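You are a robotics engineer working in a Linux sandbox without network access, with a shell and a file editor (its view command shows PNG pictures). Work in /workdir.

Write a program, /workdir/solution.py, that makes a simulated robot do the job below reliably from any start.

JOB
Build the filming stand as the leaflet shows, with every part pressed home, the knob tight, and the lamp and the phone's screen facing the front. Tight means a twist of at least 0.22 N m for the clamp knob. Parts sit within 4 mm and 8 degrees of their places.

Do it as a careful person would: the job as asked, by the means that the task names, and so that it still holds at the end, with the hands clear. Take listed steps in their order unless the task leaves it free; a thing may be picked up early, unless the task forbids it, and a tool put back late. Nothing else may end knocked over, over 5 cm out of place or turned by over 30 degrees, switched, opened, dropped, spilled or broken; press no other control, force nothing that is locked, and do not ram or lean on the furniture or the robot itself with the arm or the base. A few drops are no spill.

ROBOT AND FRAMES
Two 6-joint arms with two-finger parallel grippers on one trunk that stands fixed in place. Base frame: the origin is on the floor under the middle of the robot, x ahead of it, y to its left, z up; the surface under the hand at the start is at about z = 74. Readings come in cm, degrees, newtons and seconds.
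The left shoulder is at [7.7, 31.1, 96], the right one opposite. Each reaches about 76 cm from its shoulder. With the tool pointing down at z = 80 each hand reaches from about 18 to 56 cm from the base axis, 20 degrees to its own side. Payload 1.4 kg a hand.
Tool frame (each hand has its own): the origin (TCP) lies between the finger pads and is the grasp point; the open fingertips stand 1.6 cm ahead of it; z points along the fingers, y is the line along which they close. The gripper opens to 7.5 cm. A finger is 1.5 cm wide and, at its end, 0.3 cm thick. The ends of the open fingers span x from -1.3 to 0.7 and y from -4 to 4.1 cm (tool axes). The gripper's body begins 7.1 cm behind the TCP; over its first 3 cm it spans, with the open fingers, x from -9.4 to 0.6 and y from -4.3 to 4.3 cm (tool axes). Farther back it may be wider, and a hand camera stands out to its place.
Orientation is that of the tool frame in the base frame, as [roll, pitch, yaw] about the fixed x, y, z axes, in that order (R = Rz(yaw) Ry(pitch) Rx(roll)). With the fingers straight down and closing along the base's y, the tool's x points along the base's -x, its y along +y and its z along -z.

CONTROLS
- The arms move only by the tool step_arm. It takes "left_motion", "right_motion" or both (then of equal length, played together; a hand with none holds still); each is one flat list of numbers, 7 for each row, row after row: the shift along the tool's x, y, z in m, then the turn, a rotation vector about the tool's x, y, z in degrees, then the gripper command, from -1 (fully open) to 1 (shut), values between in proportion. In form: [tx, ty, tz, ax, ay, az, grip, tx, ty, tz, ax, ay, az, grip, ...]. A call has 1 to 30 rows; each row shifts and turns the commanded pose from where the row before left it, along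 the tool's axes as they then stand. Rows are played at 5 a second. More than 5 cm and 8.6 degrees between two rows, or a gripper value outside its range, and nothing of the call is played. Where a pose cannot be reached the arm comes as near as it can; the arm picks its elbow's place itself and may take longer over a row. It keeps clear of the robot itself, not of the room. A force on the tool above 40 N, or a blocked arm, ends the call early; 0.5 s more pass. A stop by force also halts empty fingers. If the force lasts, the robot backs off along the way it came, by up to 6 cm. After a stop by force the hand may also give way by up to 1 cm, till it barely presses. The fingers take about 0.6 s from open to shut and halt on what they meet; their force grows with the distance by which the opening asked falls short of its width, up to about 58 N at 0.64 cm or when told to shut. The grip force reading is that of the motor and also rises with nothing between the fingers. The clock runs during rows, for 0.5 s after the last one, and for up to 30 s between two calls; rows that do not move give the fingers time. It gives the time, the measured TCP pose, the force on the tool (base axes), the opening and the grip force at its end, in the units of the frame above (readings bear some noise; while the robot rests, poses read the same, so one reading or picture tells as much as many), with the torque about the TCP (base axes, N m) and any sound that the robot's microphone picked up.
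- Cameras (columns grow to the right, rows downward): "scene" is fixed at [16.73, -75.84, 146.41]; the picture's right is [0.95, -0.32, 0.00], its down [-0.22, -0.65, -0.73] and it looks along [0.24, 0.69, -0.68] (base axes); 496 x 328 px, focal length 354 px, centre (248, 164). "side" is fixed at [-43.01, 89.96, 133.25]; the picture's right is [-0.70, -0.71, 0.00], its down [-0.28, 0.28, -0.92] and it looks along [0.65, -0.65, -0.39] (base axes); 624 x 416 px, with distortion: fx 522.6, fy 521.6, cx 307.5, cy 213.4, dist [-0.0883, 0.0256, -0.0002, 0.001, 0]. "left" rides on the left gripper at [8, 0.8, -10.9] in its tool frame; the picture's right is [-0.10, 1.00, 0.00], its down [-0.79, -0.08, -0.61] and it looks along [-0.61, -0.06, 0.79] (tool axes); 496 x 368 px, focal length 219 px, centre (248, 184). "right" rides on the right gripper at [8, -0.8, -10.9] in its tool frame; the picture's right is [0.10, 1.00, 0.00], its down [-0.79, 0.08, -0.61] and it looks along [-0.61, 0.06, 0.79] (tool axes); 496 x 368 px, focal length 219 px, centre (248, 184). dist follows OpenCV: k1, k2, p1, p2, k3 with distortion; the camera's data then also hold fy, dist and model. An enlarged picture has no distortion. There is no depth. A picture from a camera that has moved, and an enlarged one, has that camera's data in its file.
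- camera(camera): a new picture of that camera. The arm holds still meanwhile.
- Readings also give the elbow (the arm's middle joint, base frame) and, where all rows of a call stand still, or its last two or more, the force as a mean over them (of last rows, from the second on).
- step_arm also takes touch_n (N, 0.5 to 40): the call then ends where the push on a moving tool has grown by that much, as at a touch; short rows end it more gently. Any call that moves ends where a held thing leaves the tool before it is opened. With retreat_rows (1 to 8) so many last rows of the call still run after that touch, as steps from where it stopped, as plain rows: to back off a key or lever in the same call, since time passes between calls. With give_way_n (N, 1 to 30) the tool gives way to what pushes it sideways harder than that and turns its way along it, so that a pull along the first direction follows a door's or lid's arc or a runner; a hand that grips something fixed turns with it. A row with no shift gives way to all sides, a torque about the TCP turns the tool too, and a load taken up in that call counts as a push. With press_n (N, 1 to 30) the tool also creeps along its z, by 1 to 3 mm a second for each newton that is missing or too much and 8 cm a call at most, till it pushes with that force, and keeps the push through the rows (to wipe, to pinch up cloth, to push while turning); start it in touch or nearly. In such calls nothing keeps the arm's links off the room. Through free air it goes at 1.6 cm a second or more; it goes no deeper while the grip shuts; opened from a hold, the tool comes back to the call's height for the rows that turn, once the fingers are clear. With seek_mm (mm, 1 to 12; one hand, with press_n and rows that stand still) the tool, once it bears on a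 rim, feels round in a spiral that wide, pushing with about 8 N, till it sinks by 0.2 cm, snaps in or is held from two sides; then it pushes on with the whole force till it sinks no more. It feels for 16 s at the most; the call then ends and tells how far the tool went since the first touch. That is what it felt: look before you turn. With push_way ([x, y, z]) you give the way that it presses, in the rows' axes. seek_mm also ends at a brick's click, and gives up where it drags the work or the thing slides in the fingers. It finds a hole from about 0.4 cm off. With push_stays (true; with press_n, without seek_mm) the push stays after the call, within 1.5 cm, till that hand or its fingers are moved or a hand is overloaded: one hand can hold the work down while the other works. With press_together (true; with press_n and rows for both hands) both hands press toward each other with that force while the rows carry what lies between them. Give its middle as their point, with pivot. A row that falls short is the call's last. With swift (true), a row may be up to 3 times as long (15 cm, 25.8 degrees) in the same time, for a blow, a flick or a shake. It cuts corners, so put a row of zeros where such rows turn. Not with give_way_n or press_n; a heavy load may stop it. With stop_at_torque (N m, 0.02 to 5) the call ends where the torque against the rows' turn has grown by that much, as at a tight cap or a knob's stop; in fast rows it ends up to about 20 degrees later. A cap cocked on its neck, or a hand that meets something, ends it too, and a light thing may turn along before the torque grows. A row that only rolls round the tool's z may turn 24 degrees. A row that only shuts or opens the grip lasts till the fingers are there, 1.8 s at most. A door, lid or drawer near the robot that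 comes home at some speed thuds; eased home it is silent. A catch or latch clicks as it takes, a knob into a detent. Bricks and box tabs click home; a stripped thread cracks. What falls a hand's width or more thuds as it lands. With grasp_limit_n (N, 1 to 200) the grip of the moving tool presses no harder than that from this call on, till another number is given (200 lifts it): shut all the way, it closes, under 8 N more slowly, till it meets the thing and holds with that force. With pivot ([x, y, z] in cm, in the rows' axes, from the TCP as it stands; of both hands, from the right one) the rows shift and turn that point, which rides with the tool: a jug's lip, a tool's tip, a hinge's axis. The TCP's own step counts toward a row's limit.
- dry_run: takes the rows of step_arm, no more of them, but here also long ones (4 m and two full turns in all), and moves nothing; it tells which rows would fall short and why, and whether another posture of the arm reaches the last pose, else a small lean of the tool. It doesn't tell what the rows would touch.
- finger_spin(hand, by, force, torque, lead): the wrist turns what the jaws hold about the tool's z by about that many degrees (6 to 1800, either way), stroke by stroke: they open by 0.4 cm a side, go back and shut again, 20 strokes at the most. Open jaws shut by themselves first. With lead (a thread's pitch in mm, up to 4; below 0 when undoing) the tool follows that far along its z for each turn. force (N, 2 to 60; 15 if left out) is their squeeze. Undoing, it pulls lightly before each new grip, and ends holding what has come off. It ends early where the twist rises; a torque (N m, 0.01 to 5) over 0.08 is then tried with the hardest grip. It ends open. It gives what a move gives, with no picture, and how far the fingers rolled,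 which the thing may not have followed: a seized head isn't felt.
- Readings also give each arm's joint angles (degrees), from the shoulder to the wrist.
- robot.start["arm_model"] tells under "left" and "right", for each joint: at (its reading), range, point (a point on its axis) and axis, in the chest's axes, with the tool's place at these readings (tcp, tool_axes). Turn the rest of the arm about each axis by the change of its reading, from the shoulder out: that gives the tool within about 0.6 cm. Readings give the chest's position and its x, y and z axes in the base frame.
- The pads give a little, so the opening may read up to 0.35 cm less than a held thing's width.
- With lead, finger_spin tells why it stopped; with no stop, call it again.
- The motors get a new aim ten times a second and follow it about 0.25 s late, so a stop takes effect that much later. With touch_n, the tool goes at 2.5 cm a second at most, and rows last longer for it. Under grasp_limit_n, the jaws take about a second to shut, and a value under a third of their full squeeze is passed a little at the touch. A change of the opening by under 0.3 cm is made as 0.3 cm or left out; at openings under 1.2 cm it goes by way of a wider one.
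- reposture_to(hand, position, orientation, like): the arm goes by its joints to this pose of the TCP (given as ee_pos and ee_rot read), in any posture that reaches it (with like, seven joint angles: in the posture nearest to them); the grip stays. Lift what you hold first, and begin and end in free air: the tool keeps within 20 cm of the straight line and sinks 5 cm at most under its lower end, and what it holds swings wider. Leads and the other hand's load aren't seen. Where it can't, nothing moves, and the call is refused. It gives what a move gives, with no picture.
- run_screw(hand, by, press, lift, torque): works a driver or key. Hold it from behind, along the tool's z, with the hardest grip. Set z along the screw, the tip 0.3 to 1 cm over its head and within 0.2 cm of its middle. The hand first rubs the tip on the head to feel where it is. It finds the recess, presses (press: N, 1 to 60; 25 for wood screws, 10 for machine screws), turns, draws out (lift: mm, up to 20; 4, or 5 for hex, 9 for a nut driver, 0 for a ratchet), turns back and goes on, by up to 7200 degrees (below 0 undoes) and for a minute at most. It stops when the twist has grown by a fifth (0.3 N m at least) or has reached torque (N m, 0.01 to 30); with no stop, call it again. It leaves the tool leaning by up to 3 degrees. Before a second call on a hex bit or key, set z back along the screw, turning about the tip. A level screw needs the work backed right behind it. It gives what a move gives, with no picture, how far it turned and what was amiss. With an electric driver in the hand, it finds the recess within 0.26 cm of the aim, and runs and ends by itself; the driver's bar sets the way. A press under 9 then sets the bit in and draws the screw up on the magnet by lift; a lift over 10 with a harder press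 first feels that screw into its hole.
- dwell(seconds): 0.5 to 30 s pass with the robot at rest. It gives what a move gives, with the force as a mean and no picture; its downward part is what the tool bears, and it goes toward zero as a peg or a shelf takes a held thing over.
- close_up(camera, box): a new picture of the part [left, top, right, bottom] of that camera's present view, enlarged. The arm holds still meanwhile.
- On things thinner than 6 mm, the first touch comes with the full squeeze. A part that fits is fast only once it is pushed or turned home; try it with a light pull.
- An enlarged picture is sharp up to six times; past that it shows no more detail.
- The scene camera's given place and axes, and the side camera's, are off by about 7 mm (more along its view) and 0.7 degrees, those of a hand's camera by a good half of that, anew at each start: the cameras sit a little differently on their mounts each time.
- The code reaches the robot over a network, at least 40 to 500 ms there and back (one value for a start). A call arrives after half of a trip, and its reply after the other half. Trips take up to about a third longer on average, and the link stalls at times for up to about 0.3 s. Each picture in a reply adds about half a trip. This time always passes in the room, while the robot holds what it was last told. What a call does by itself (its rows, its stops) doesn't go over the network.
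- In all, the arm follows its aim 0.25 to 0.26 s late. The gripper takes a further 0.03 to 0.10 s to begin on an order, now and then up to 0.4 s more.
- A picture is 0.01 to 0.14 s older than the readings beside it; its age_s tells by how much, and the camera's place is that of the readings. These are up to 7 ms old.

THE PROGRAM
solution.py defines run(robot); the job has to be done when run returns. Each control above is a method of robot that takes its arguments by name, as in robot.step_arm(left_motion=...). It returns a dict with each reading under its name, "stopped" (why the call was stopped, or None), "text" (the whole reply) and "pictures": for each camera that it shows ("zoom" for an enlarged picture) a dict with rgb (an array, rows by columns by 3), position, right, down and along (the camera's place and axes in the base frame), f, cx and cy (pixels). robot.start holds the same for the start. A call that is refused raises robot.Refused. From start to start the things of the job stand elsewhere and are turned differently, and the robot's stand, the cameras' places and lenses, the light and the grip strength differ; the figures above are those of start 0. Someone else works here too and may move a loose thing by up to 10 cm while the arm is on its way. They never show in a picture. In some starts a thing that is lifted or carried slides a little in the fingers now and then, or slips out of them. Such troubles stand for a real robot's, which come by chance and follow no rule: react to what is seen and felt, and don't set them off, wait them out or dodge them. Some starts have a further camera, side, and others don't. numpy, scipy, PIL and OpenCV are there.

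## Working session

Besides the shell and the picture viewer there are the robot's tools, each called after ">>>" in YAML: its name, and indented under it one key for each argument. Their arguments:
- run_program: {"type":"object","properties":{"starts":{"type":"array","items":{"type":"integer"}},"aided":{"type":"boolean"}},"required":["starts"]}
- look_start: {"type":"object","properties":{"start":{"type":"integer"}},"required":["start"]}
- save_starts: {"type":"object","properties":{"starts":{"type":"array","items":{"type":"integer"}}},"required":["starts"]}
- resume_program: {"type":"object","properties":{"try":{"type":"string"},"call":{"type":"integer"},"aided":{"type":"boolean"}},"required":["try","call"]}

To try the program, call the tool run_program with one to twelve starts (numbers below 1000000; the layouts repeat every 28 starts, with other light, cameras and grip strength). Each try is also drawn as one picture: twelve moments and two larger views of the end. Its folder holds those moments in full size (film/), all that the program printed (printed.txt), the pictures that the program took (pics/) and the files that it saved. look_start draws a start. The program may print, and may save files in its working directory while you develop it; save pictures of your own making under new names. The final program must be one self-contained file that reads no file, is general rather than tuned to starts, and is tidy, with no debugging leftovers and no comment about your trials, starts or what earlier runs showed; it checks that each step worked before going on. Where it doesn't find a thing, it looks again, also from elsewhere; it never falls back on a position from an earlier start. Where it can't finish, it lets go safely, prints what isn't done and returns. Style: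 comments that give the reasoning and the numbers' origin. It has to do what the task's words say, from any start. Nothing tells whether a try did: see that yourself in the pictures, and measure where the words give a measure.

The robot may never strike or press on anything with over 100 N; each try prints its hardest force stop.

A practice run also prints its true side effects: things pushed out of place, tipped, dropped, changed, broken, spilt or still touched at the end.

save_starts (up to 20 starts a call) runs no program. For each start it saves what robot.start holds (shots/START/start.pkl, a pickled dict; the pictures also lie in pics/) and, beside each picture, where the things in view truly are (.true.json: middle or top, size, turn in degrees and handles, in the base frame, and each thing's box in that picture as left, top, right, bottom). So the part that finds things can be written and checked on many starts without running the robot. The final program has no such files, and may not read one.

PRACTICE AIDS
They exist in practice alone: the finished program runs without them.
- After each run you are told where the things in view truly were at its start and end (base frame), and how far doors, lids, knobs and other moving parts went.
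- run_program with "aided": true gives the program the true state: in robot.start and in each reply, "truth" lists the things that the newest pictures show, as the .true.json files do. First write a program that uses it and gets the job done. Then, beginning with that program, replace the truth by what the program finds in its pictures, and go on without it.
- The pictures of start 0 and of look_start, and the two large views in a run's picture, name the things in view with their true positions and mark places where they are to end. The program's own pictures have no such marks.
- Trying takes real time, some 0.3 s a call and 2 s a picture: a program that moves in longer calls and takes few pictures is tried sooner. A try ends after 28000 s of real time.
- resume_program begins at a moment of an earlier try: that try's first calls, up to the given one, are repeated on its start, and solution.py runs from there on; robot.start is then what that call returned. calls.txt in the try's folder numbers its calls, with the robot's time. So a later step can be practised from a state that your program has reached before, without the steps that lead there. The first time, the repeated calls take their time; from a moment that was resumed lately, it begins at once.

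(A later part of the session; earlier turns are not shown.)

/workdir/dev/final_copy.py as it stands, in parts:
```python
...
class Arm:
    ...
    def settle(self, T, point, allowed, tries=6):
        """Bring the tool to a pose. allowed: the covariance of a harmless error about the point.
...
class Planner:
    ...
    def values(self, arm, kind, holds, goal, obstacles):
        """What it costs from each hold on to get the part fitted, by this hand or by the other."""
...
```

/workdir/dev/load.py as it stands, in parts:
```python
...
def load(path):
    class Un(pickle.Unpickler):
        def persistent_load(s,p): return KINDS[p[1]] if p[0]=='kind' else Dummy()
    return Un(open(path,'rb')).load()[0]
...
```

```bash
cd /workdir && sed -n 161,292p src/g_bench.py
```

```text
    # ---- clearance

    def obstacles(self, *but):
        return [(t.kind.body, t.T) for t in self.standing() if t not in but] + self.unseen

    def gaps(self, points, radii, obstacles, table=True):
        """For each row of balls: the least distance to the table and the obstacles, up to 4 cm."""
        gap = np.minimum((points[..., 2] - radii - TABLE).min(-1), 4.0) if table else np.full(len(points), 4.0)
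        low, high = points.min(-2), points.max(-2)
        for shape, T in obstacles:
            corners = apply(T, shape.corners)
            lower, upper = corners.min(0) - 4 - radii.max(), corners.max(0) + 4 + radii.max()
            rows = np.flatnonzero(((high > lower) & (low < upper)).all(-1))
            row, ball = np.nonzero(((points[rows] > lower) & (points[rows] < upper)).all(-1))
            if len(row):
                np.minimum.at(gap, rows[row], shape.distance(apply(inv(T), points[rows[row], ball])) - radii[ball])
        return gap

    def hand_gaps(self, tools, opening, obstacles):
        return self.gaps(apply(tools, hand_points(opening)), HAND[:, 3], obstacles + [(KEEP_OFF, np.eye(4))])

    def thing_gaps(self, kind, poses, obstacles):
        return self.gaps(apply(poses, kind.probes), np.zeros(len(kind.probes)), obstacles)

    def arm_gaps(self, arm, frames, obstacles, other=True):
        """The links against the things and the trunk, the hand against its upper arm, and all against the other arm."""
        balls = arm_balls(frames)
        gap = np.minimum(self.gaps(balls[:, :LINK_BALLS], BALL_RADII[:LINK_BALLS], obstacles),
                         (TRUNK.distance(balls[:, 6:LINK_BALLS]) - BALL_RADII[6:LINK_BALLS]).min(-1) + 1)
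        gap = np.minimum(gap, ball_gaps(balls, balls)[:, :UPPER_BALLS, LINK_BALLS:].min((1, 2)) + 1)
        if other:
            gap = np.minimum(gap, ball_gaps(balls, arm_balls(arm.twin.frames(arm.twin.q))).min((1, 2)) - 1)
        return gap

    def clearance(self, arm, Q, other=True):
        frames = arm.frames(Q)
        obstacles = self.obstacles() + [(t.kind.body, t.T) for t in self.things if other and t.parent is arm.twin]
        gap = np.minimum(self.arm_gaps(arm, frames, obstacles, other),
                         self.hand_gaps(frames[:, 6], max(arm.width, arm.opening), obstacles))
        if arm.load:
            gap = np.minimum(gap, self.thing_gaps(arm.load.kind, frames[:, 6] @ arm.load.local, obstacles))
        return gap

    # ---- going places

    def route(self, arm, goal):
        """Joint waypoints to the goal that keep 2 cm clear, or near the ends as clear as these are."""
        ends = np.array([arm.q, goal])
        tools, end_gaps = arm.frames(ends)[:, 6], self.clearance(arm, ends)

        def lifted(end, height):
            return np.clip(arm.joints(shift(z=max(0, height - tools[end, 2, 3])) @ tools[end]), LOW + 1, HIGH - 1)

        def candidates():
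            yield []
            for rise in (3, 6, 9, 13, 17, 22):
                height = tools[:, 2, 3].min() + rise
                yield [lifted(0, height), lifted(1, height)]
            for rise in (2, 5, 9):
                height = tools[:, 2, 3].max() + rise
                yield [lifted(0, height), lifted(1, height)]
            for attempt in range(120):
                up = [lifted(end, tools[end, 2, 3] + RANDOM.uniform(0, 14)) for end in (0, 1)]
                via = (up[0] + up[1]) / 2 + (RANDOM.normal(size=6) * (8, 8, 10, 15, 10, 25) - (0, 8, 5, 0, 0, 0)) * (0.4 + attempt / 70)
                yield [up[0], np.clip(via, LOW + 1, HIGH - 1), up[1]]

        best = -np.inf, None
        for vias in candidates():
            way = np.array([arm.q, *vias, goal])
            marks = np.r_[0, np.cumsum(np.abs(np.diff(way, axis=0)) @ (0.7, 0.6, 0.6, 0.4, 0.3, 0.15) + 1e-6)]
            stops = np.linspace(0, marks[-1], 3 + int(marks[-1] / 2))
            Q = np.array([np.interp(stops, marks, joint) for joint in way.T]).T
            needed = np.minimum(2.0, np.minimum(end_gaps[0] + 0.08 * stops, end_gaps[1] + 0.08 * stops[::-1]) - 0.25)
            spare = (self.clearance(arm, Q) - needed).min()
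            if spare >= 0:
                return Q[1:]
            best = max(best, (spare, Q[1:]), key=lambda option: option[0])
        if best[0] < -1.0:
            raise NoWay(f"no free way for the {arm.side} arm")
        return best[1]

    def go(self, arm, T, speed=1.0):
        goal = arm.joints(T)
        if leeway(goal) < -1:
            raise Trouble(f"out of the {arm.side} arm's reach")
        if not arm.follow(self.route(arm, goal), speed):
            raise Trouble(f"the {arm.side} arm was stopped on its way")

    def park(self, arm):
        """Out to the arm's own side and a little back, where it is in the way of neither the other arm nor the cameras."""
        T = shift(*foot(arm.side)) @ turn(Z, 105 * SIDES[arm.side]) @ shift(19, 0, 4) @ turn(Y, 180)
        if apart(arm.T, T)[0] > 4:
            self.go(arm, T)

    def stretch(self, arm):
        """Straight ahead of the arm's foot, high over the table."""
        self.go(arm, shift(*foot(arm.side)) @ shift(26, 0, 4) @ turn(Y, 180))

    def viewpoints(self, point, distance, avoid, busy=None):
        """Arms and tool poses from which a hand's camera has a clear sight of a point, the best first."""
        options, hiders = [], self.hiders() + [(TRUNK, np.eye(4))]
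        for arm in [busy.twin] if busy else self.arms.values():
            # The fingers fill the lower half of the picture, so the point goes into the upper half.
            sight = apply(arm.eye.local, distance * unit(Z - 0.38 * Y))
            tools = shift(*point) @ turn(Z, heading(point - foot(arm.side))) @ ATTITUDES @ shift(*-sight)
            Q, rays = arm.joints(tools, True), unit(apply(tools, arm.eye.local[None, :3, 3])[:, 0] - point)
            cost = 10 * (1 - rays[:, 2]) + 5 / np.maximum(leeway(Q), 1) + np.abs(Q - arm.q).max(1) / 100
            for eye in avoid:
                cost += 6 * np.clip((rays @ unit(eye - point) - 0.85) / 0.15, 0, 1)
            good = np.flatnonzero(leeway(Q) > 3)
            options += [(cost[i], arm, tools[i], rays[i]) for i in good[self.clearance(arm, Q[good], bool(busy)) > 2]]
        if busy:
            hiders.append((hand_outline(round(busy.width, 1), True), busy.T))
        for _, arm, T, ray in sorted(options, key=lambda option: option[0]):
            line = point + np.outer(np.arange(5, distance - 5), ray)
            if self.gaps(line[None], np.zeros(len(line)), hiders)[0] > 0.7:
                yield arm, T

    def go_look(self, point, distance, avoid=(), busy=None):
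        """Bring a hand's camera over a point, this near if it can, and unlike the eyes to avoid. A busy arm stays."""
        for further in (0, 6, 12, 18):
            for arm, T in itertools.islice(self.viewpoints(point, distance + further, avoid, busy), 0, 9, 8):
                if not busy:
                    self.park(arm.twin)
                try:
                    self.go(arm, T)
                    return arm
                except NoWay:
                    continue
        raise Trouble("no place to look from")
```

```bash
cd /workdir && awk '/^\[317 /{f=1} f' runs/061_start220/log.txt | head -16 | cut -c1-330; cat > dev/st2.py <<'E'
import re,glob,collections,json,numpy as np
R=collections.defaultdict(list)
for d in sorted(glob.glob('runs/05[79]_*')+glob.glob('runs/061_*')):
    calls=[int(l.split()[0]) for l in open(d+'/calls.txt') if 'close_up' in l];fs=sorted(glob.glob(d+'/pics/*_zoom.json'),key=lambda f:int(f.split('/')[-1][:-10]))
    pos={c:tuple(np.round(json.load(open(f))['position'],1)) for c,f in zip(calls,fs)}
    cnt=collections.Counter(pos.values());fixed={p for p,n in cnt.items() if n>12 and p[2]>115}
    L=open(d+'/log.txt').read();name=None
    for m in re.finditer(r'STEP ([a-z ]+?) *(?:afresh)?\n|\] FIT (left|right).*\n((?:  o\d+ .*\n|  rethink.*\n|  settle.*\n|  \[.*\n)+)',L):
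        if m.group(1): name=m.group(1);continue
        last={}
        for c,n,s,k in re.findall(r'o\d+ \[(\d+)\] ([a-z ]+?) sup (\S+) n (\d+)',m.group(3)):
            if n==name: last[int(c)]=(float(s),int(k))
        f=[v for c,v in last.items() if pos.get(c) in fixed];h=[v for c,v in last.items() if pos.get(c) not in fixed]
        R[name].append((max([s for s,k in f if k>35],default=-1),d[-3:],h[2] if len(h)>3 else None))
for k,v in R.items():
    s=np.array([x[0] for x in v]);print(k,len(v),'unseen',(s<0).sum(),'<.35',[(x[0],x[1]) for x in v if 0<=x[0]<.35],'<.45',((s>=0)&(s<.45)).sum());a=sorted(x[2] for x in v if x[2]);print('    across',a[:6])
E
./py dev/st2.py | cut -c1-250
```

```text
[317 t=659 cpu=84] STEP long arm 
  o105 [319] long arm sup 0.54 n 256 d [ 0.05  0.03 -0.12 -0.08  0.06 -0.  ] 
  adopt long arm 0.27 clear [52.1 15.6 75.6] tilt 5 1 views
[319 t=666 cpu=85] GRASP long arm left cost 8.8 slant 7  at [52.1 15.6 75.6] grip [0.06 0.   1.95]
  o106 [321] long arm sup 0.73 n 241 d [ 0.28 -0.26 -0.19 -2.21  2.45 -0.02] 
  [322 t=675.6] step_arm {} stopped: stopped in row 13 (left hand): the force on the tool passed its limit at 40 N (the readings are from after the stop); the commanded pose is now the measured one {'stopped in row 13 (left hand)': 'the force on the tool passed its limit at 40 N (the readings are from after the stop); the comman
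[322 t=676 cpu=85] SAYS Trying again: the hand was stopped short of the long arm.
  [326 t=682.0] step_arm {} stopped: stopped in row 7 (left hand): the force on the tool passed its limit at 40 N (the readings are from after the stop); the commanded pose is now the measured one {'stopped in row 7 (left hand)': 'the force on the tool passed its limit at 40 N (the readings are from after the stop); the commande
CHECKPOINT 326 long arm
[326 t=682 cpu=85] STEP long arm 
[326 t=682 cpu=85] GRASP long arm left cost 18.9 slant 2  at [52.5 15.3 75.5] grip [11.5   0.    1.95]
  o107 [329] long arm sup 0.75 n 335 d [-1.47 -0.32  0.03 -0.23  0.92 -2.92] 
  settle 2 calls: [ 0.21 -0.25  0.21 -0.13 -0.29 -0.42] -> [ 0.11 -0.02  0.06  0.61 -0.12  0.13]
  settle 2 calls: [ 0.43 -0.28  0.22 -0.18 -1.01 -0.04] -> [ 0.11 -0.05  0.01  0.4  -0.53 -0.1 ]
  width 2.38 want 2.4 off [-0.11  0.04 -0.01 -0.4   0.53  0.12]
  o108 [338] long arm sup 0.71 n 176 d [-0.04  0.05  0.    0.32  0.44 -0.  ] 
shutter remote 21 unseen 4 <.35 [(0.23, '205'), (0.29, '211'), (0.24, '212'), (0.18, '222')] <.45 4
    across [(0.08, 97), (0.26, 118), (0.34, 71), (0.36, 45), (0.39, 58), (0.69, 73)]
column 21 unseen 0 <.35 [] <.45 0
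    across [(0.04, 193), (0.09, 327), (0.2, 187), (0.42, 333), (0.65, 207), (0.7, 174)]
sleeve 63 unseen 7 <.35 [(0.19, '203'), (0.32, '206'), (0.11, '212'), (0.16, '219'), (0.19, '221')] <.45 5
    across [(0.12, 96), (0.15, 99), (0.15, 179), (0.16, 93), (0.16, 134), (0.16, 200)]
short arm 21 unseen 3 <.35 [(0.22, '206'), (0.16, '209')] <.45 2
    across [(0.13, 132), (0.16, 533), (0.21, 249), (0.42, 473), (0.59, 251), (0.61, 200)]
long arm 21 unseen 1 <.35 [(0.17, '203')] <.45 1
    across [(0.14, 341), (0.17, 298), (0.17, 331), (0.67, 335), (0.74, 136), (0.74, 239)]
medium arm 20 unseen 0 <.35 [] <.45 0
    across [(0.14, 268), (0.28, 218), (0.3, 539), (0.65, 249), (0.76, 501), (0.77, 409)]
clamp knob 20 unseen 2 <.35 [(0.1, '203'), (0.27, '209'), (0.24, '211'), (0.11, '212'), (0.3, '220')] <.45 5
    across [(0.1, 42), (0.1, 124), (0.15, 52), (0.28, 90), (0.69, 67), (0.84, 71)]
cradle 20 unseen 1 <.35 [(0.18, '220')] <.45 1
    across [(0.16, 670), (0.21, 332), (0.49, 76), (0.6, 154), (0.7, 554), (0.73, 127)]
lamp 26 unseen 1 <.35 [(0.07, '212')] <.45 1
    across [(0.23, 184), (0.29, 108), (0.36, 148), (0.63, 368), (0.67, 204), (0.72, 52)]
microphone 18 unseen 4 <.35 [(0.09, '205'), (0.04, '211'), (0.13, '219')] <.45 3
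    across [(0.09, 66), (0.1, 195), (0.3, 30), (0.5, 53), (0.65, 201), (0.72, 206)]
phone 23 unseen 0 <.35 [(0.25, '219')] <.45 1
    across [(0.4, 209), (0.4, 233), (0.67, 243), (0.69, 219), (0.7, 211), (0.71, 214)]
windscreen 18 unseen 11 <.35 [(0.29, '203'), (0.08, '204'), (0.27, '205')] <.45 4
    across [(0.43, 62), (0.45, 102), (0.69, 95), (0.69, 98), (0.7, 57), (0.72, 48)]
```

```bash
cd /workdir; ls; wc -l src/*.py; cat src/k_job.py
```

```text
dev
l2
l3
lg
log.txt
pics
py
resume.txt
runs
s2
s4
shots
sj
solution.py
src
start0
v
   262 src/a_geom.py
   197 src/b_vision.py
    88 src/c_kinematics.py
   189 src/d_parts.py
   122 src/e_belief.py
   214 src/f_arm.py
   291 src/g_bench.py
   523 src/h_plan.py
   428 src/i_search.py
   222 src/j_scout.py
   616 src/k_job.py
  3152 total
from j_scout import *

# --------------------------------------------------------------------------------------
# The job.
# --------------------------------------------------------------------------------------
ORDER = (REMOTE, COLUMN, SLEEVE, SHORT_ARM, SLEEVE, LONG_ARM, SLEEVE, MEDIUM_ARM, KNOB, CRADLE, LAMP, MICROPHONE, PHONE, WINDSCREEN)
UNCLAMPED = (REMOTE, CRADLE, LAMP, MICROPHONE, PHONE, WINDSCREEN)


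def nearest_turn(thing, goal):
    """The symmetry by which a part at its goal is turned."""
    return inv(nearest(thing, goal.T))


class Job:
    def __init__(self, robot):
        self.robot = Link(robot)
        self.bench = Bench(self.robot)
        self.planner, self.scout = Planner(self.bench), Scout(self.bench)
        self.base, self.built, self.placed, self.done, self.knob_turns = None, [], {}, {}, 0.0

    # ---- looking while at work

    def rethink_hold(self, view, arm, guesses=None):
        """Believe the load's pose in the hand that a view bears out best: of some guesses, or of all to which it may have swung."""
        thing, search, cov = arm.load, Search(self.bench, [view], True), spread(0.25, 0.1, 0.25, 4, 4, 4)
        if guesses is None:
            poses = arm.T @ np.array([shift(x, 0, z) @ about(PAD * Z, turn(Y, angle)) @ thing.local
                                      for x, z, angle in RANDOM.normal(size=(4000, 3)) * (0.9, 0.9, 25)])
            guesses = inv(arm.T) @ search.unlike(thing.kind, poses, search.judge(thing.kind, poses, 0.2), 4)
        results = [fit([view], [(thing.shape, np.eye(4))], arm.T @ local, in_axes(arm.T, cov), self.bench.hiders(thing))
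                   for local in (thing.local, *guesses)]
        scores = np.array([result.support for result in results])
        if thing.kind is PHONE:
            # Its long edges fit in many places, so colour counts too, and it takes much to give up the present pose.
            scores *= search.judge(PHONE, np.array([result.T for result in results]), 0.1) * np.r_[1.4, np.ones(len(guesses))]
        if scores.argmax() and results[scores.argmax()].support > SEEN:
            thing.reset(arm, inv(arm.T) @ results[scores.argmax()].T, cov / 4)

    def look_at_load(self, arm, guesses=()):
        """See how the hand holds its load. guesses: other poses that it may have in the hand."""
        bench, thing = self.bench, arm.load
        for margin, guesses in ((1 + len(guesses) / 3, guesses), (4, None)):
            view = bench.picture(arm.side, thing.corners, margin)
            if guesses is None or len(guesses):
                self.rethink_hold(view, arm, guesses)
            if bench.observe(view, thing, jump=SLIP).support > SEEN:
                thing.tumbled = False
                return
        thing.tumbled = True
        raise Trouble(f"the {thing.name} does not sit in the hand as it should")

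    def look_at_stand(self, arm, points=None, margin=1.0, jump=None, camera=None, also=()):
        """Fit the held part and all built parts in one picture, so that the camera's errors cancel."""
        view = self.bench.picture(camera or arm.side, points, margin)
        whole = self.bench.observe(view, self.base, jump, self.built[1:])
        for thing in [*self.built, *also][len(self.built) == 1:]:
            self.bench.observe(view, thing)
        if arm.load:
            if arm.load.kind is PHONE and view.name in SIDES and not self.bench.edge_on(view, arm.load):
                self.rethink_hold(view, arm)
            self.bench.observe(view, arm.load, jump=SLIP if view.name in SIDES else None)
        return whole.support

    # ---- taking and letting go

    def grasp(self, thing, pick):
        """Come in along the fingers, close them on the thing, and check the width."""
        bench, arm = self.bench, pick.arm
        offered, guide = isinstance(thing.parent, Arm), thing.parent if thing.parent in bench.all(PHONE_BLOCK) else thing
        if not offered:
            self.planner.tried.append((arm, thing.T @ pick.grasp))
            bench.park(arm.twin)
        arm.opening = pick.opening
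        bench.go(arm, thing.T @ pick.grasp @ shift(z=-STAND_OFF if offered else -BACK))
        for back in (BACK, 2) if offered else (2,):
            view, before = bench.picture(arm.side, guide.corners, 2.5 if back == BACK else 1.5), thing.T
            result = bench.observe(view, guide, jump=SLIP if offered else NUDGE if bench.loose(guide) else None)
            # If it is hidden from here, the last look has to do.
            if result.support < SEEN and result.count > 35:
                thing.checked = guide.checked = False
                raise Trouble(f"the {thing.name} is not where it was")
            if not offered and np.linalg.norm(thing.corners - apply(before, thing.kind.body.corners), axis=1).max() > 2.5:
                raise Trouble(f"the {thing.name} has moved")
            if not arm.line(thing.T @ pick.grasp @ shift(z=-back), 0.3):
                raise Trouble(f"the hand was stopped short of the {thing.name}")
        # A pinch askew is shallow, so the fingertips go on a little, even if they then rest on the table.
        T = thing.T @ pick.grasp @ shift(z=0.2 * pick.skewed)
        arm.settle(T @ shift(z=-2), T[:3, 3], in_axes(T, spread(0.2, 0.15, 0.4, 2, 2, 2)))
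        if not arm.line(T, 0.3):
            raise Trouble(f"the hand was stopped short of the {thing.name}")
        arm.settle(T, T[:3, 3], in_axes(T, spread(0.15, 0.12, 0.12, 2, 2, 2)))
        # 8 N hold the foam well, and flatten it by a third.
        arm.grip(0, 8 if thing.kind.soft else FULL_GRIP)
        # The pads give, so the opening reads up to 0.35 cm less than the width. What is pinched askew may swing square.
        least = 0.4 * pick.width if pick.skewed or thing.kind.soft else pick.width - 0.5
        if not least < arm.width < pick.width + 0.25:
            thing.checked = False
            if guide is not thing:
                self.lose(thing)
            raise Trouble(f"the fingers did not close on the {thing.name} as planned")

    def take(self, thing, pick):
        """Grasp a thing and lift it clear of where it lay or stood, or have the other hand let go of it."""
        arm, giver = pick.arm, thing.parent if isinstance(thing.parent, Arm) else None
        self.grasp(thing, pick)
        if giver:
            self.let_go(giver, arm, STAND_OFF)
        else:
            thing.hand_to(arm)
        # The pads square the thing up and centre it.
        held, middle = thing.local, apply(thing.local @ pick.grasp, PAD * Z)
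        axes = np.array([way * held[:3, :3] @ axis for _, axis, _, _ in thing.kind.grips for way in (1, -1)])
        across = axes[axes[:, 1].argmax()] if pick.skewed else (held @ pick.grasp)[:3, 1]
        squared = shift(y=-middle[1]) @ about(middle, swing(across, Y)) @ held
        thing.reset(arm, squared, spread(0.15, 0.05, 0.15, 1, 2, 1))
        arm.load = thing
        if giver:
            self.bench.park(giver)
        else:
            self.draw_up(arm)
        self.look_at_load(arm, slide(held, squared, 4) if pick.skewed else ())

    def draw_up(self, arm):
        """Lift the load by 3 cm. The soft arm pulls with some 15 N for that, and a catch may hold 25."""
        T = shift(z=3) @ arm.T
        for force in (0, 6, 12):
            if not arm.line(T, 0.3, force=force * Z):
                break
            if arm.T[2, 3] > T[2, 3] - 1.5:
                return
        raise Trouble(f"the {arm.load.name} did not come up freely")

    def let_go(self, arm, parent=None, back=BACK, width=0.0):
        """Open just enough to leave, also if what was gripped springs back to a width, and draw back along the fingers."""
        thing, arm.load = arm.load, None
        if thing:
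            thing.hand_to(parent)
            width = np.ptp(thing.kind.body.corners[:, 0]) * thing.kind.soft
        arm.grip(max(arm.width, width) + 1.2)
        arm.line(arm.T @ shift(z=-back))

    def find(self, kind):
        """A thing of this kind that is not built in yet: the one in hand, or else the nearest to the stand."""
        things = [t for t in self.bench.all(kind) if t not in self.built] or [self.scout.missing(kind)]
        return min(things, key=lambda t: (self.bench.loose(t), norm(t.middle - (self.base or t).middle)))

    def lift(self, thing, goal=None):
        self.scout.inspect(thing)
        # The search for a grasp in a tight place goes partly by chance.
        for _ in range(4):
            pick = self.planner.pick(thing, goal)
            if pick:
                return self.take(thing, pick)
        thing.checked = False
        raise Trouble(f"no way to take the {thing.name}")

    def fetch(self, thing, goal, afresh):
        """Get a part into a grasp with which it can be fitted, if need be a new one, and bring it over its mate."""
        bench, planner, stale = self.bench, self.planner, afresh and isinstance(thing.parent, Arm)
        for _ in range(8):
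            if not isinstance(thing.parent, Arm):
                self.lift(thing, goal)
            arm, held = thing.parent, thing.local
            self.withdraw(arm, goal)
            direct = planner.direct(arm, goal)
            direct.cost, stale = direct.cost + 12 * stale, False
            meeting, pick = planner.meeting(arm, goal) if direct.cost > PASS + 4 else (None, None)
            cost = min(direct.cost, pick.cost if pick else np.inf)
            spot = planner.putting(arm, goal) if cost > PUT + 4 else None
            if spot and spot.cost < cost:
                self.set_down(spot)
            elif cost == np.inf and thing.kind.steady:
                self.put_aside(thing)
            elif cost < direct.cost:
                bench.go(arm, meeting @ inv(thing.local))
                self.look_at_load(arm)
                self.take(thing, pick)
            elif cost < np.inf:
                bench.park(arm.twin)
                spare = leeway(arm.joints(direct.tool_at(goal.rise + 1))) > 2
                bench.go(arm, direct.tool_at(goal.rise + spare))
                self.look_at_load(arm)
                if max(np.divide(apart(held, thing.local), (0.5, 6))) < 1:
                    return direct
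        raise Trouble(f"no way to carry the {thing.name}")

    def withdraw(self, arm, goal):
        """Lift the load straight out of its mate, if it is in or on it."""
        offset = arm.load.T[:3, 3] - goal.T[:3, 3]
        if norm(offset[:2]) < 2 and offset[2] < goal.rise:
            arm.line(shift(z=goal.rise + 0.5 - offset[2]) @ arm.T, 0.2)

    def set_down(self, plan):
        bench, arm = self.bench, plan.arm
        thing = arm.load
        bench.park(arm.twin)
        bench.go(arm, plan.tool_at(2))
        if not thing.tumbled:
            self.look_at_load(arm)
        arm.line(plan.tool_at(1), 0.2)
        arm.settle(plan.tool_at(1), thing.middle, spread(0.4, 0.4, 0.3, 1.5, 1.5, 3))
        arm.line(plan.tool_at(plan.short or -0.25), 0.12)
        self.let_go(arm, bench.room)
        bench.lay(thing)
        thing.loosen(spread(0.15, 0.15, 0.5, 4, 4, 2))
        bench.rests_like(thing, plan.T)
        thing.checked = bench.observe(bench.picture(arm.side, thing.corners, 1.5), thing, jump=NUDGE).support > 0.5
        thing.checked &= not thing.tumbled

    def put_aside(self, thing):
        if not isinstance(thing.parent, Arm):
            self.lift(thing)
        spot = self.planner.putting(thing.parent)
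        if spot is None:
            spot, thing.tumbled = self.planner.lowering(thing.parent), True
        if spot is None:
            raise Trouble(f"no room to put the {thing.name} down")
        self.set_down(spot)

    def empty_hands(self, but=None):
        for arm in self.bench.arms.values():
            if arm.load and arm.load.kind is not but:
                self.put_aside(arm.load)

    # ---- the base

    def drag(self, base, pick, path):
        """Slide the base along a path. It weighs 2.6 kg, of which the hand bears its payload of 1.4."""
        bench, arm = self.bench, pick.arm
        self.grasp(base, pick)
        base.hand_to(arm)
        # The rest of its weight makes 7 N of friction, and twists the wrist by 4 degrees.
        twist = sum(between(A, B)[5] for A, B in zip(path, path[1:]))
        beyond = path[-1] @ turn(Z, np.clip(math.degrees(twist) / 2, -4, 4))
        way = (path[-1, :3, 3] - path[0, :3, 3]) * (1, 1, 0)
        arm.load, base.checked = base, False
        try:
            # Much faster than 1 cm a second, the base chatters and takes the board along.
            arm.follow(arm.joints(np.array([*path[1:], beyond]) @ inv(base.local)), 0.13, force=7 * way / max(norm(way), 6))
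        finally:
            arm.load = None
            bench.lay(base)
        arm.play([arm.rest(arm.q)] * 2)
        self.let_go(arm)
        base.loosen(spread(0.6, 0.6, 1, 5, 5, 3))
        bench.rests_like(base, path[0])
        bench.board.loosen(spread(0.4, 0.4, 0, 0, 0, 0.6))

    def move_base(self):
        bench = self.bench
        self.empty_hands()
        base = self.base = self.find(BASE)
        for _ in range(8):
            self.scout.inspect(base)
            path, blocking = self.planner.base_path(base)
            bench.reserved = [(BASE.body, T) for T in ([base.T] if path is None else path[::2])]
            for thing in sorted(blocking, key=lambda t: -t.middle[2]):
                self.put_aside(thing)
            if path is None:
                break
            self.drag(base, *self.planner.dragging(base, path))
            self.scout.follow_board()
        bench.reserved = [(Shape(box(28, 20, 0, 20, "black", (2, 0)), None), base.T)]
        self.built = [base]

    # ---- fitting a part

    def hover(self, plan, gap, slack, aside=(0, 0), tries=6):
        """Hold the load's lower end a gap over its mate's mouth, to within some slack."""
        T = shift(*aside) @ plan.tool_at(plan.goal.depth + gap)
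        if abs(plan.offset[2] - plan.goal.depth - gap) > 0.3:
            plan.arm.line(T, 0.2)
        plan.arm.settle(T, plan.mouth, spread(slack, slack, 3 * slack, *[16 * slack] * 3), tries)

    def look_across(self, plan):
        """Have the free hand see the load and its mate from the side, if it can get there."""
        arm, middle = plan.arm, plan.T[:3, 3] + plan.goal.depth * Z
        eye = arm.eye.T[:3, 3] - middle
        try:
            self.bench.go_look(middle, 22, middle + np.array([eye, eye * (-1, -1, 1), Z]), arm)
        except Trouble as trouble:
            return print(f"Leaving out a view: {trouble}.")
        self.look_at_stand(arm, np.vstack([plan.goal.parent.corners, arm.load.corners]), 2, camera=arm.twin.side)
< truncated lines 316-356 >
... < goal.depth - min(0.42, goal.depth / 2):
                    return
                # The load creeps sideways as it comes down and bears on the rim, and has tried all that way.
                drift += 0.6 * (end - start - drift)
                for spot in np.linspace(start, end, 4):
                    odds *= 1 - 0.5 * np.exp(-((mouths - spot) ** 2).sum(1) / (2 * 0.06 ** 2))
        raise Trouble(f"the {arm.load.name} does not go in")

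    def sink(self, plan):
        """Slide the load down in short strokes, each aimed at the mate's axis anew. If it sticks, press a little."""
        stuck, lowest = 0, plan.offset[2]
        while stuck < 4 and lowest > plan.short + 0.25:
            plan.arm.line(plan.tool_at(max(plan.short - 0.1, lowest - 2)), 0.2, force=-2 * stuck * Z)
            stuck, lowest = stuck + 1 if plan.offset[2] > lowest - 0.15 else 0, min(lowest, plan.offset[2])

    def slot_in(self, plan):
        """Put a long part into a slot that is barely longer: one corner first, on to the slot's end, and then level.

        Leaning by 7 degrees, its other corner stays 1.8 cm higher, and the slot's walls guide it down. It is led
        0.7 cm past the end, so that the soft wrist keeps it there with a newton or two.
        """
        arm, goal, half = plan.arm, plan.goal, plan.arm.load.kind.shape.high[0]
        leaning = max((Drop(0, arm, goal, shift(-way) @ about(way * half * X, turn(Y, 7 * way)), tip=way * half * X)
                       for way in (1, -1)), key=lambda option: leeway(arm.joints(option.tool_at(goal.rise))))
        self.enter(leaning)
        onward, half_in = plan.T[:3, :3] @ unit(leaning.tip), leaning.tool_at(goal.depth / 2)
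        at_end = shift(*1.7 * onward) @ half_in
        arm.follow(arm.joints(np.array([half_in, *slide(at_end, shift(*0.7 * onward) @ plan.tool_at(0.3), 4)])), 0.1)
        self.sink(plan)
        self.look_across(plan)
        if plan.offset[2] > 0.45:
            raise Trouble(f"the {arm.load.name} does not lie in its slot")

    def push(self, arm):
        """Push straight down, ever harder, up to 32 N: catches take 25 at most. A snap is followed through by 4 N more."""
        force, catches = 2, self.robot.open_catches
        arm.grip(0)
        while force < 32 and self.robot.open_catches >= catches:
            force += 6
            if not arm.play([arm.rest(arm.q, -(force - step) * Z) for step in (3, 0, 0)]):
                break
        if self.robot.open_catches < catches:
            arm.play([arm.rest(arm.q, -(force + 4) * Z)] * 3)
        arm.play([arm.rest(arm.q, -share * force * Z) for share in (0.7, 0.4, 0.15)])
        arm.play([arm.rest(arm.q)])

    def twist(self, arm, knob, stroke, speed):
        """One stroke on the knob, and back. Returns by how many degrees the hand turned, and whether the knob stopped it.

        It stops at 0.42 N m: about twice what is asked for, since the reading is rough, and half what the thread bears.
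        """
        T = knob.T @ stroke[0]
        arm.line(T, 0.3)
        arm.settle(T, T[:3, 3], in_axes(T, spread(0.15, 0.12, 0.2, 2, 2, 4)))
        arm.grip(0)
        if not 3.2 < arm.width < 3.9:
            raise Trouble("the fingers did not close on the knob")
        arm.follow(arm.joints(knob.T @ stroke[1:]), speed, force=-Z, stop_at_torque=0.42)
        resists = "torque" in str(arm.reply["stopped"])
        arm.grip(5.0)
        reached = np.argmin([apart(arm.T, knob.T @ G)[1] for G in stroke])
        arm.follow(arm.joints(shift(z=0.3) @ knob.T @ stroke[reached::-1]), 1.3)
        return reached * apart(stroke[0], stroke[1])[1], resists

    def tighten(self, knob, goal):
        """Screw the knob down, stroke by stroke, until it sits on the top hub and fresh strokes hardly turn it.

        The thread takes six turns. A hand that is off its axis may be stopped sooner, so a stop is put to the
        test by a short, slow stroke, and by three if it comes early.
        """
        bench, stops = self.bench, 0
        arm, stroke = self.planner.stroke(knob)
        bench.park(arm.twin)
        arm.opening = 5.0
        bench.go(arm, knob.T @ stroke[0] @ shift(z=-BACK))
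        knob.loosen(spread(0, 0, 0.3, 0, 0, 0))
        self.look_at_stand(arm, knob.corners, 3, also=[knob])
        for _ in range(12 + 600 // len(stroke)):
            angle, resists = self.twist(arm, knob, stroke[:8], 0.35) if stops else self.twist(arm, knob, stroke, 0.7)
            self.knob_turns, stops = self.knob_turns + angle / 360, (stops + 1) * resists
            knob.loosen(spread(0.02, 0.02, 0.1, 0.1, 0.1, 0.1))
            self.look_at_stand(arm, knob.corners, 2, also=[knob])
            if stops >= (2 if self.knob_turns > 5.5 else 4) and angle < 28 and knob.local[2, 3] < goal.local[2, 3] + 0.25:
                return self.let_go(arm)
        raise Trouble("the knob does not get tight")

    def look_for_hang(self, views, thing, goal):
        """Fit a part in its seat and in each way that it may hang above it, and believe the best.

        Returns its support, or None if the views show too little of the part.
        """
        bench = self.bench
        symmetry = nearest_turn(thing, goal)
        hangs = [shift(z=z) for z in np.arange(0, min(goal.depth, 3) + 0.3, 0.4)]
        if goal.finish == "slot":
            half = thing.kind.shape.high[0]
            hangs += [shift(0.3 * way, 0, goal.depth / 2) @ turn(Y, -way * math.degrees(goal.depth / half / 2)) for way in (1, -1)]
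        others = [(t.shape, t.T) for t in bench.things if not (t is thing or bench.rides_on(t, thing) or t.kind is WORK_BOARD)]
        riders = [(t.shape, inv(thing.T) @ t.T) for t in bench.things if t is thing or bench.rides_on(t, thing)]
        views = [view for view in views if not bench.edge_on(view, thing)]
        tallies = np.zeros((len(hangs), 2))
        for view, (tally, hang) in itertools.product(views, zip(tallies, hangs)):
            view.camera = view.eye.T
            T = goal.T @ hang @ symmetry
            result = fit([view], riders, T, in_axes(goal.T, 3 * SEATED), others)
            # A fit that has crept up or down bears out another height than the one that it began at.
            tally += (result.support - 0.1 * abs(result.T[2, 3] - T[2, 3])) * result.count, result.count
        if tallies[0, 1] < 35:
            return None
        supports = tallies[:, 0] / np.maximum(tallies[:, 1], 35)
        # Hanging takes more evidence than sitting.
        best = np.argmax(supports + 0.04 * (np.arange(len(hangs)) == 0))
        thing.reset(goal.parent, goal.local @ hangs[best] @ symmetry, SEATED + spread(0, 0, 0.15 * (best > 0), 0, 0, 0))
        for view in views:
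            bench.observe(view, thing)
        return supports[best]

    def look_at_seat(self, arm, thing, goal):
        """Take a part to be in its seat, and check that. Returns how far above its place it is."""
        thing.reset(goal.parent, goal.local @ nearest_turn(thing, goal), SEATED)
        self.look_at_stand(arm, thing.corners, 3)
        for other_sides in range(3):
            view = self.bench.picture(arm.side, thing.corners, 2)
            if (self.look_for_hang([view], thing, goal) or 0) > SEEN:
                return thing.local[2, 3] - goal.local[2, 3]
            if other_sides < 2:
                arm = self.bench.go_look(thing.middle, 24, [view.camera[:3, 3]])
                self.look_at_stand(arm, thing.corners, 6, NUDGE)
        self.lose(thing)
        raise Trouble(f"the {thing.name} is not in its seat")

    def bring(self, thing, goal, afresh):
        """Put a part into its seat and let go. Returns the arm that has the better sight of it."""
        plan = self.fetch(thing, goal, afresh)
        if goal.finish == "slot":
            self.slot_in(plan)
        else:
            self.enter(plan)
            self.sink(plan)
        if goal.finish == "press" and wrist_lever(plan.arm.T) < 7:
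            self.push(plan.arm)
        self.let_go(plan.arm, goal.parent)
        return plan.arm.twin if goal.finish == "slot" else plan.arm

    def press_home(self, thing, goal, high):
        """Press a seated part, each time from a new grasp, until it sits low and its catch has been heard."""
        for presses in range(4):
            latched = self.robot.open_catches <= 0
            # After three pushes, a catch that stays silent has taken unheard.
            if high < (0.6 if latched and goal.finish == "press" else 0.3) and (latched or presses == 3):
                return
            if presses < 3:
                pick = self.planner.pressing(thing)
                self.grasp(thing, pick)
                self.push(pick.arm)
                self.let_go(pick.arm, width=pick.width)
                high = self.look_at_seat(pick.arm, thing, goal)
        raise Trouble(f"the {thing.name} does not go home")

    def fit_part(self, kind, goal, afresh):
        """One step of the leaflet, from whatever state an earlier try has left; afresh: from a new grasp."""
        self.empty_hands(kind)
        thing = self.find(kind)
        self.scout.inspect(self.base)
        # A knob that has been turned may be on its thread, and must not be pulled.
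        afresh = afresh and not (kind is KNOB and self.knob_turns > 0)
        if isinstance(thing.parent, Arm) and (thing.tumbled or afresh) and kind.steady:
            self.withdraw(thing.parent, goal)
            spot = self.planner.putting(thing.parent) or thing.tumbled and self.planner.lowering(thing.parent)
            if spot:
                self.set_down(spot)
                thing.checked = False
        # What faces backward, or hangs on the end of its slot, has to come out again.
        amiss = kind in SIDED and apart(thing.T, goal.T)[1] > (3.5 if goal.finish == "slot" else 90)
        if thing.parent is not goal.parent or afresh or amiss:
            arm = self.bring(thing, goal, afresh)
        else:
            arm = self.bench.go_look(thing.middle, 24)
        high = self.look_at_seat(arm, thing, goal)
        if goal.finish == "turn":
            self.tighten(thing, goal)
        elif goal.finish == "slot" and high > 0.6:
            raise Trouble(f"the {thing.name} hangs on the end of its slot")
        else:
            self.press_home(thing, goal, high)
        return thing

    # ---- mishaps, and the whole

    def lose(self, thing):
        """A thing has fallen: it lies somewhere below, any way up."""
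        thing.reset(self.bench.room, shift(*thing.middle[:2], BOARD) @ thing.kind.rests[0], spread(4, 4, 1, 20, 20, 20))
        thing.checked, thing.sure, thing.tumbled = False, False, True

    def recover(self, goal=None):
        """After a mishap: see what the hands still hold, and free the empty ones."""
        bench, reply = self.bench, self.robot.call("dwell", seconds=0.5)
        for arm in bench.arms.values():
            arm.take(reply)
            thing = arm.load
            if thing and arm.width < 0.4:
                arm.load = None
                # What slips out over its mate most likely drops into it.
                if goal and norm((thing.T - goal.T)[:2, 3]) < 0.5:
                    thing.hand_to(goal.parent)
                else:
                    self.lose(thing)
        for arm in bench.arms.values():
            if not arm.load and bench.clearance(arm, arm.q[None])[0] < 2:
                self.let_go(arm, back=STAND_OFF if arm.twin.load else BACK)
            elif arm.load and goal:
                self.withdraw(arm, goal)
        for arm in bench.arms.values():
            if arm.load and arm.load.tumbled and not arm.twin.load:
                # Up in free air, less lies behind it to confuse the picture.
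                with contextlib.suppress(Trouble):
                    bench.park(arm.twin)
                    bench.stretch(arm)
                    self.look_at_load(arm)

    def attempt(self, step, goal=None):
        """Do a step, trying again after mishaps; the step is told whether to start afresh."""
        for tries in range(9):
            try:
                if tries:
                    self.recover(goal)
                return step(tries in (2, 4, 6))
            except Exception as trouble:
                print(f"Trying again: {trouble}.")
        raise Trouble("nine tries have failed")

    def look_over(self):
        """Look at the finished stand from three sides. Returns the steps whose parts are not as they should be."""
        bench, views = self.bench, []
        middle = apply(self.base.T, (*SOCKET, 17))
        for _ in range(3):
            arm = bench.go_look(middle, 32, [middle + Z] + [view.camera[:3, 3] for view in views])
            self.look_at_stand(arm, jump=NUDGE)
            views.append(bench.keep(bench.picture(arm.side, np.vstack([t.corners for t in self.built]))))
        search, wrong = Search(bench, views), []
        for step, (thing, goal) in self.done.items():
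            support = self.look_for_hang(views, thing, goal) if thing.kind in UNCLAMPED else None
            if support is None:
                continue
            if support < 0.25:
                self.lose(thing)
            elif thing.kind in SIDED and search.facing(thing.kind, thing.T) < -0.1:
                thing.reset(thing.parent, thing.local @ turn(Z, 180), SEATED)
            elif thing.local[2, 3] < goal.local[2, 3] + 0.35:
                continue
            wrong.append(step)
        return wrong

    def build(self):
        for step, (kind, goal) in enumerate(leaflet(self.base, self.placed)):
            if step not in self.done:
                self.robot.open_catches = int(goal.finish == "press")
                thing = self.attempt(functools.partial(self.fit_part, kind, goal), goal)
                self.built.append(thing)
                self.placed[kind], self.done[step] = thing, (thing, goal)

    def work(self):
        self.attempt(lambda afresh: self.scout.survey())
        self.attempt(lambda afresh: self.move_base())
        for _ in range(3):
            self.build()
            wrong = self.attempt(lambda afresh: self.look_over())
            if not wrong:
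                return
            for step in wrong:
                self.built.remove(self.done.pop(step)[0])
        raise Trouble("some parts do not stay as they should")

    def stand_clear(self):
        """Put down whatever is still held, and take both hands away."""
        self.empty_hands()
        for arm in self.bench.arms.values():
            self.bench.park(arm)


def run(robot):
    job = Job(robot)
    try:
        job.work()
        print("The stand is built and checked.")
    except Trouble as trouble:
        print(f"Giving up: {trouble}. Not done:", ", ".join(kind.name for step, kind in enumerate(ORDER) if step not in job.done))
    try:
        job.recover()
        job.attempt(lambda afresh: job.stand_clear())
    except Exception as trouble:
        print(f"The hands are not clear: {trouble}.")
```

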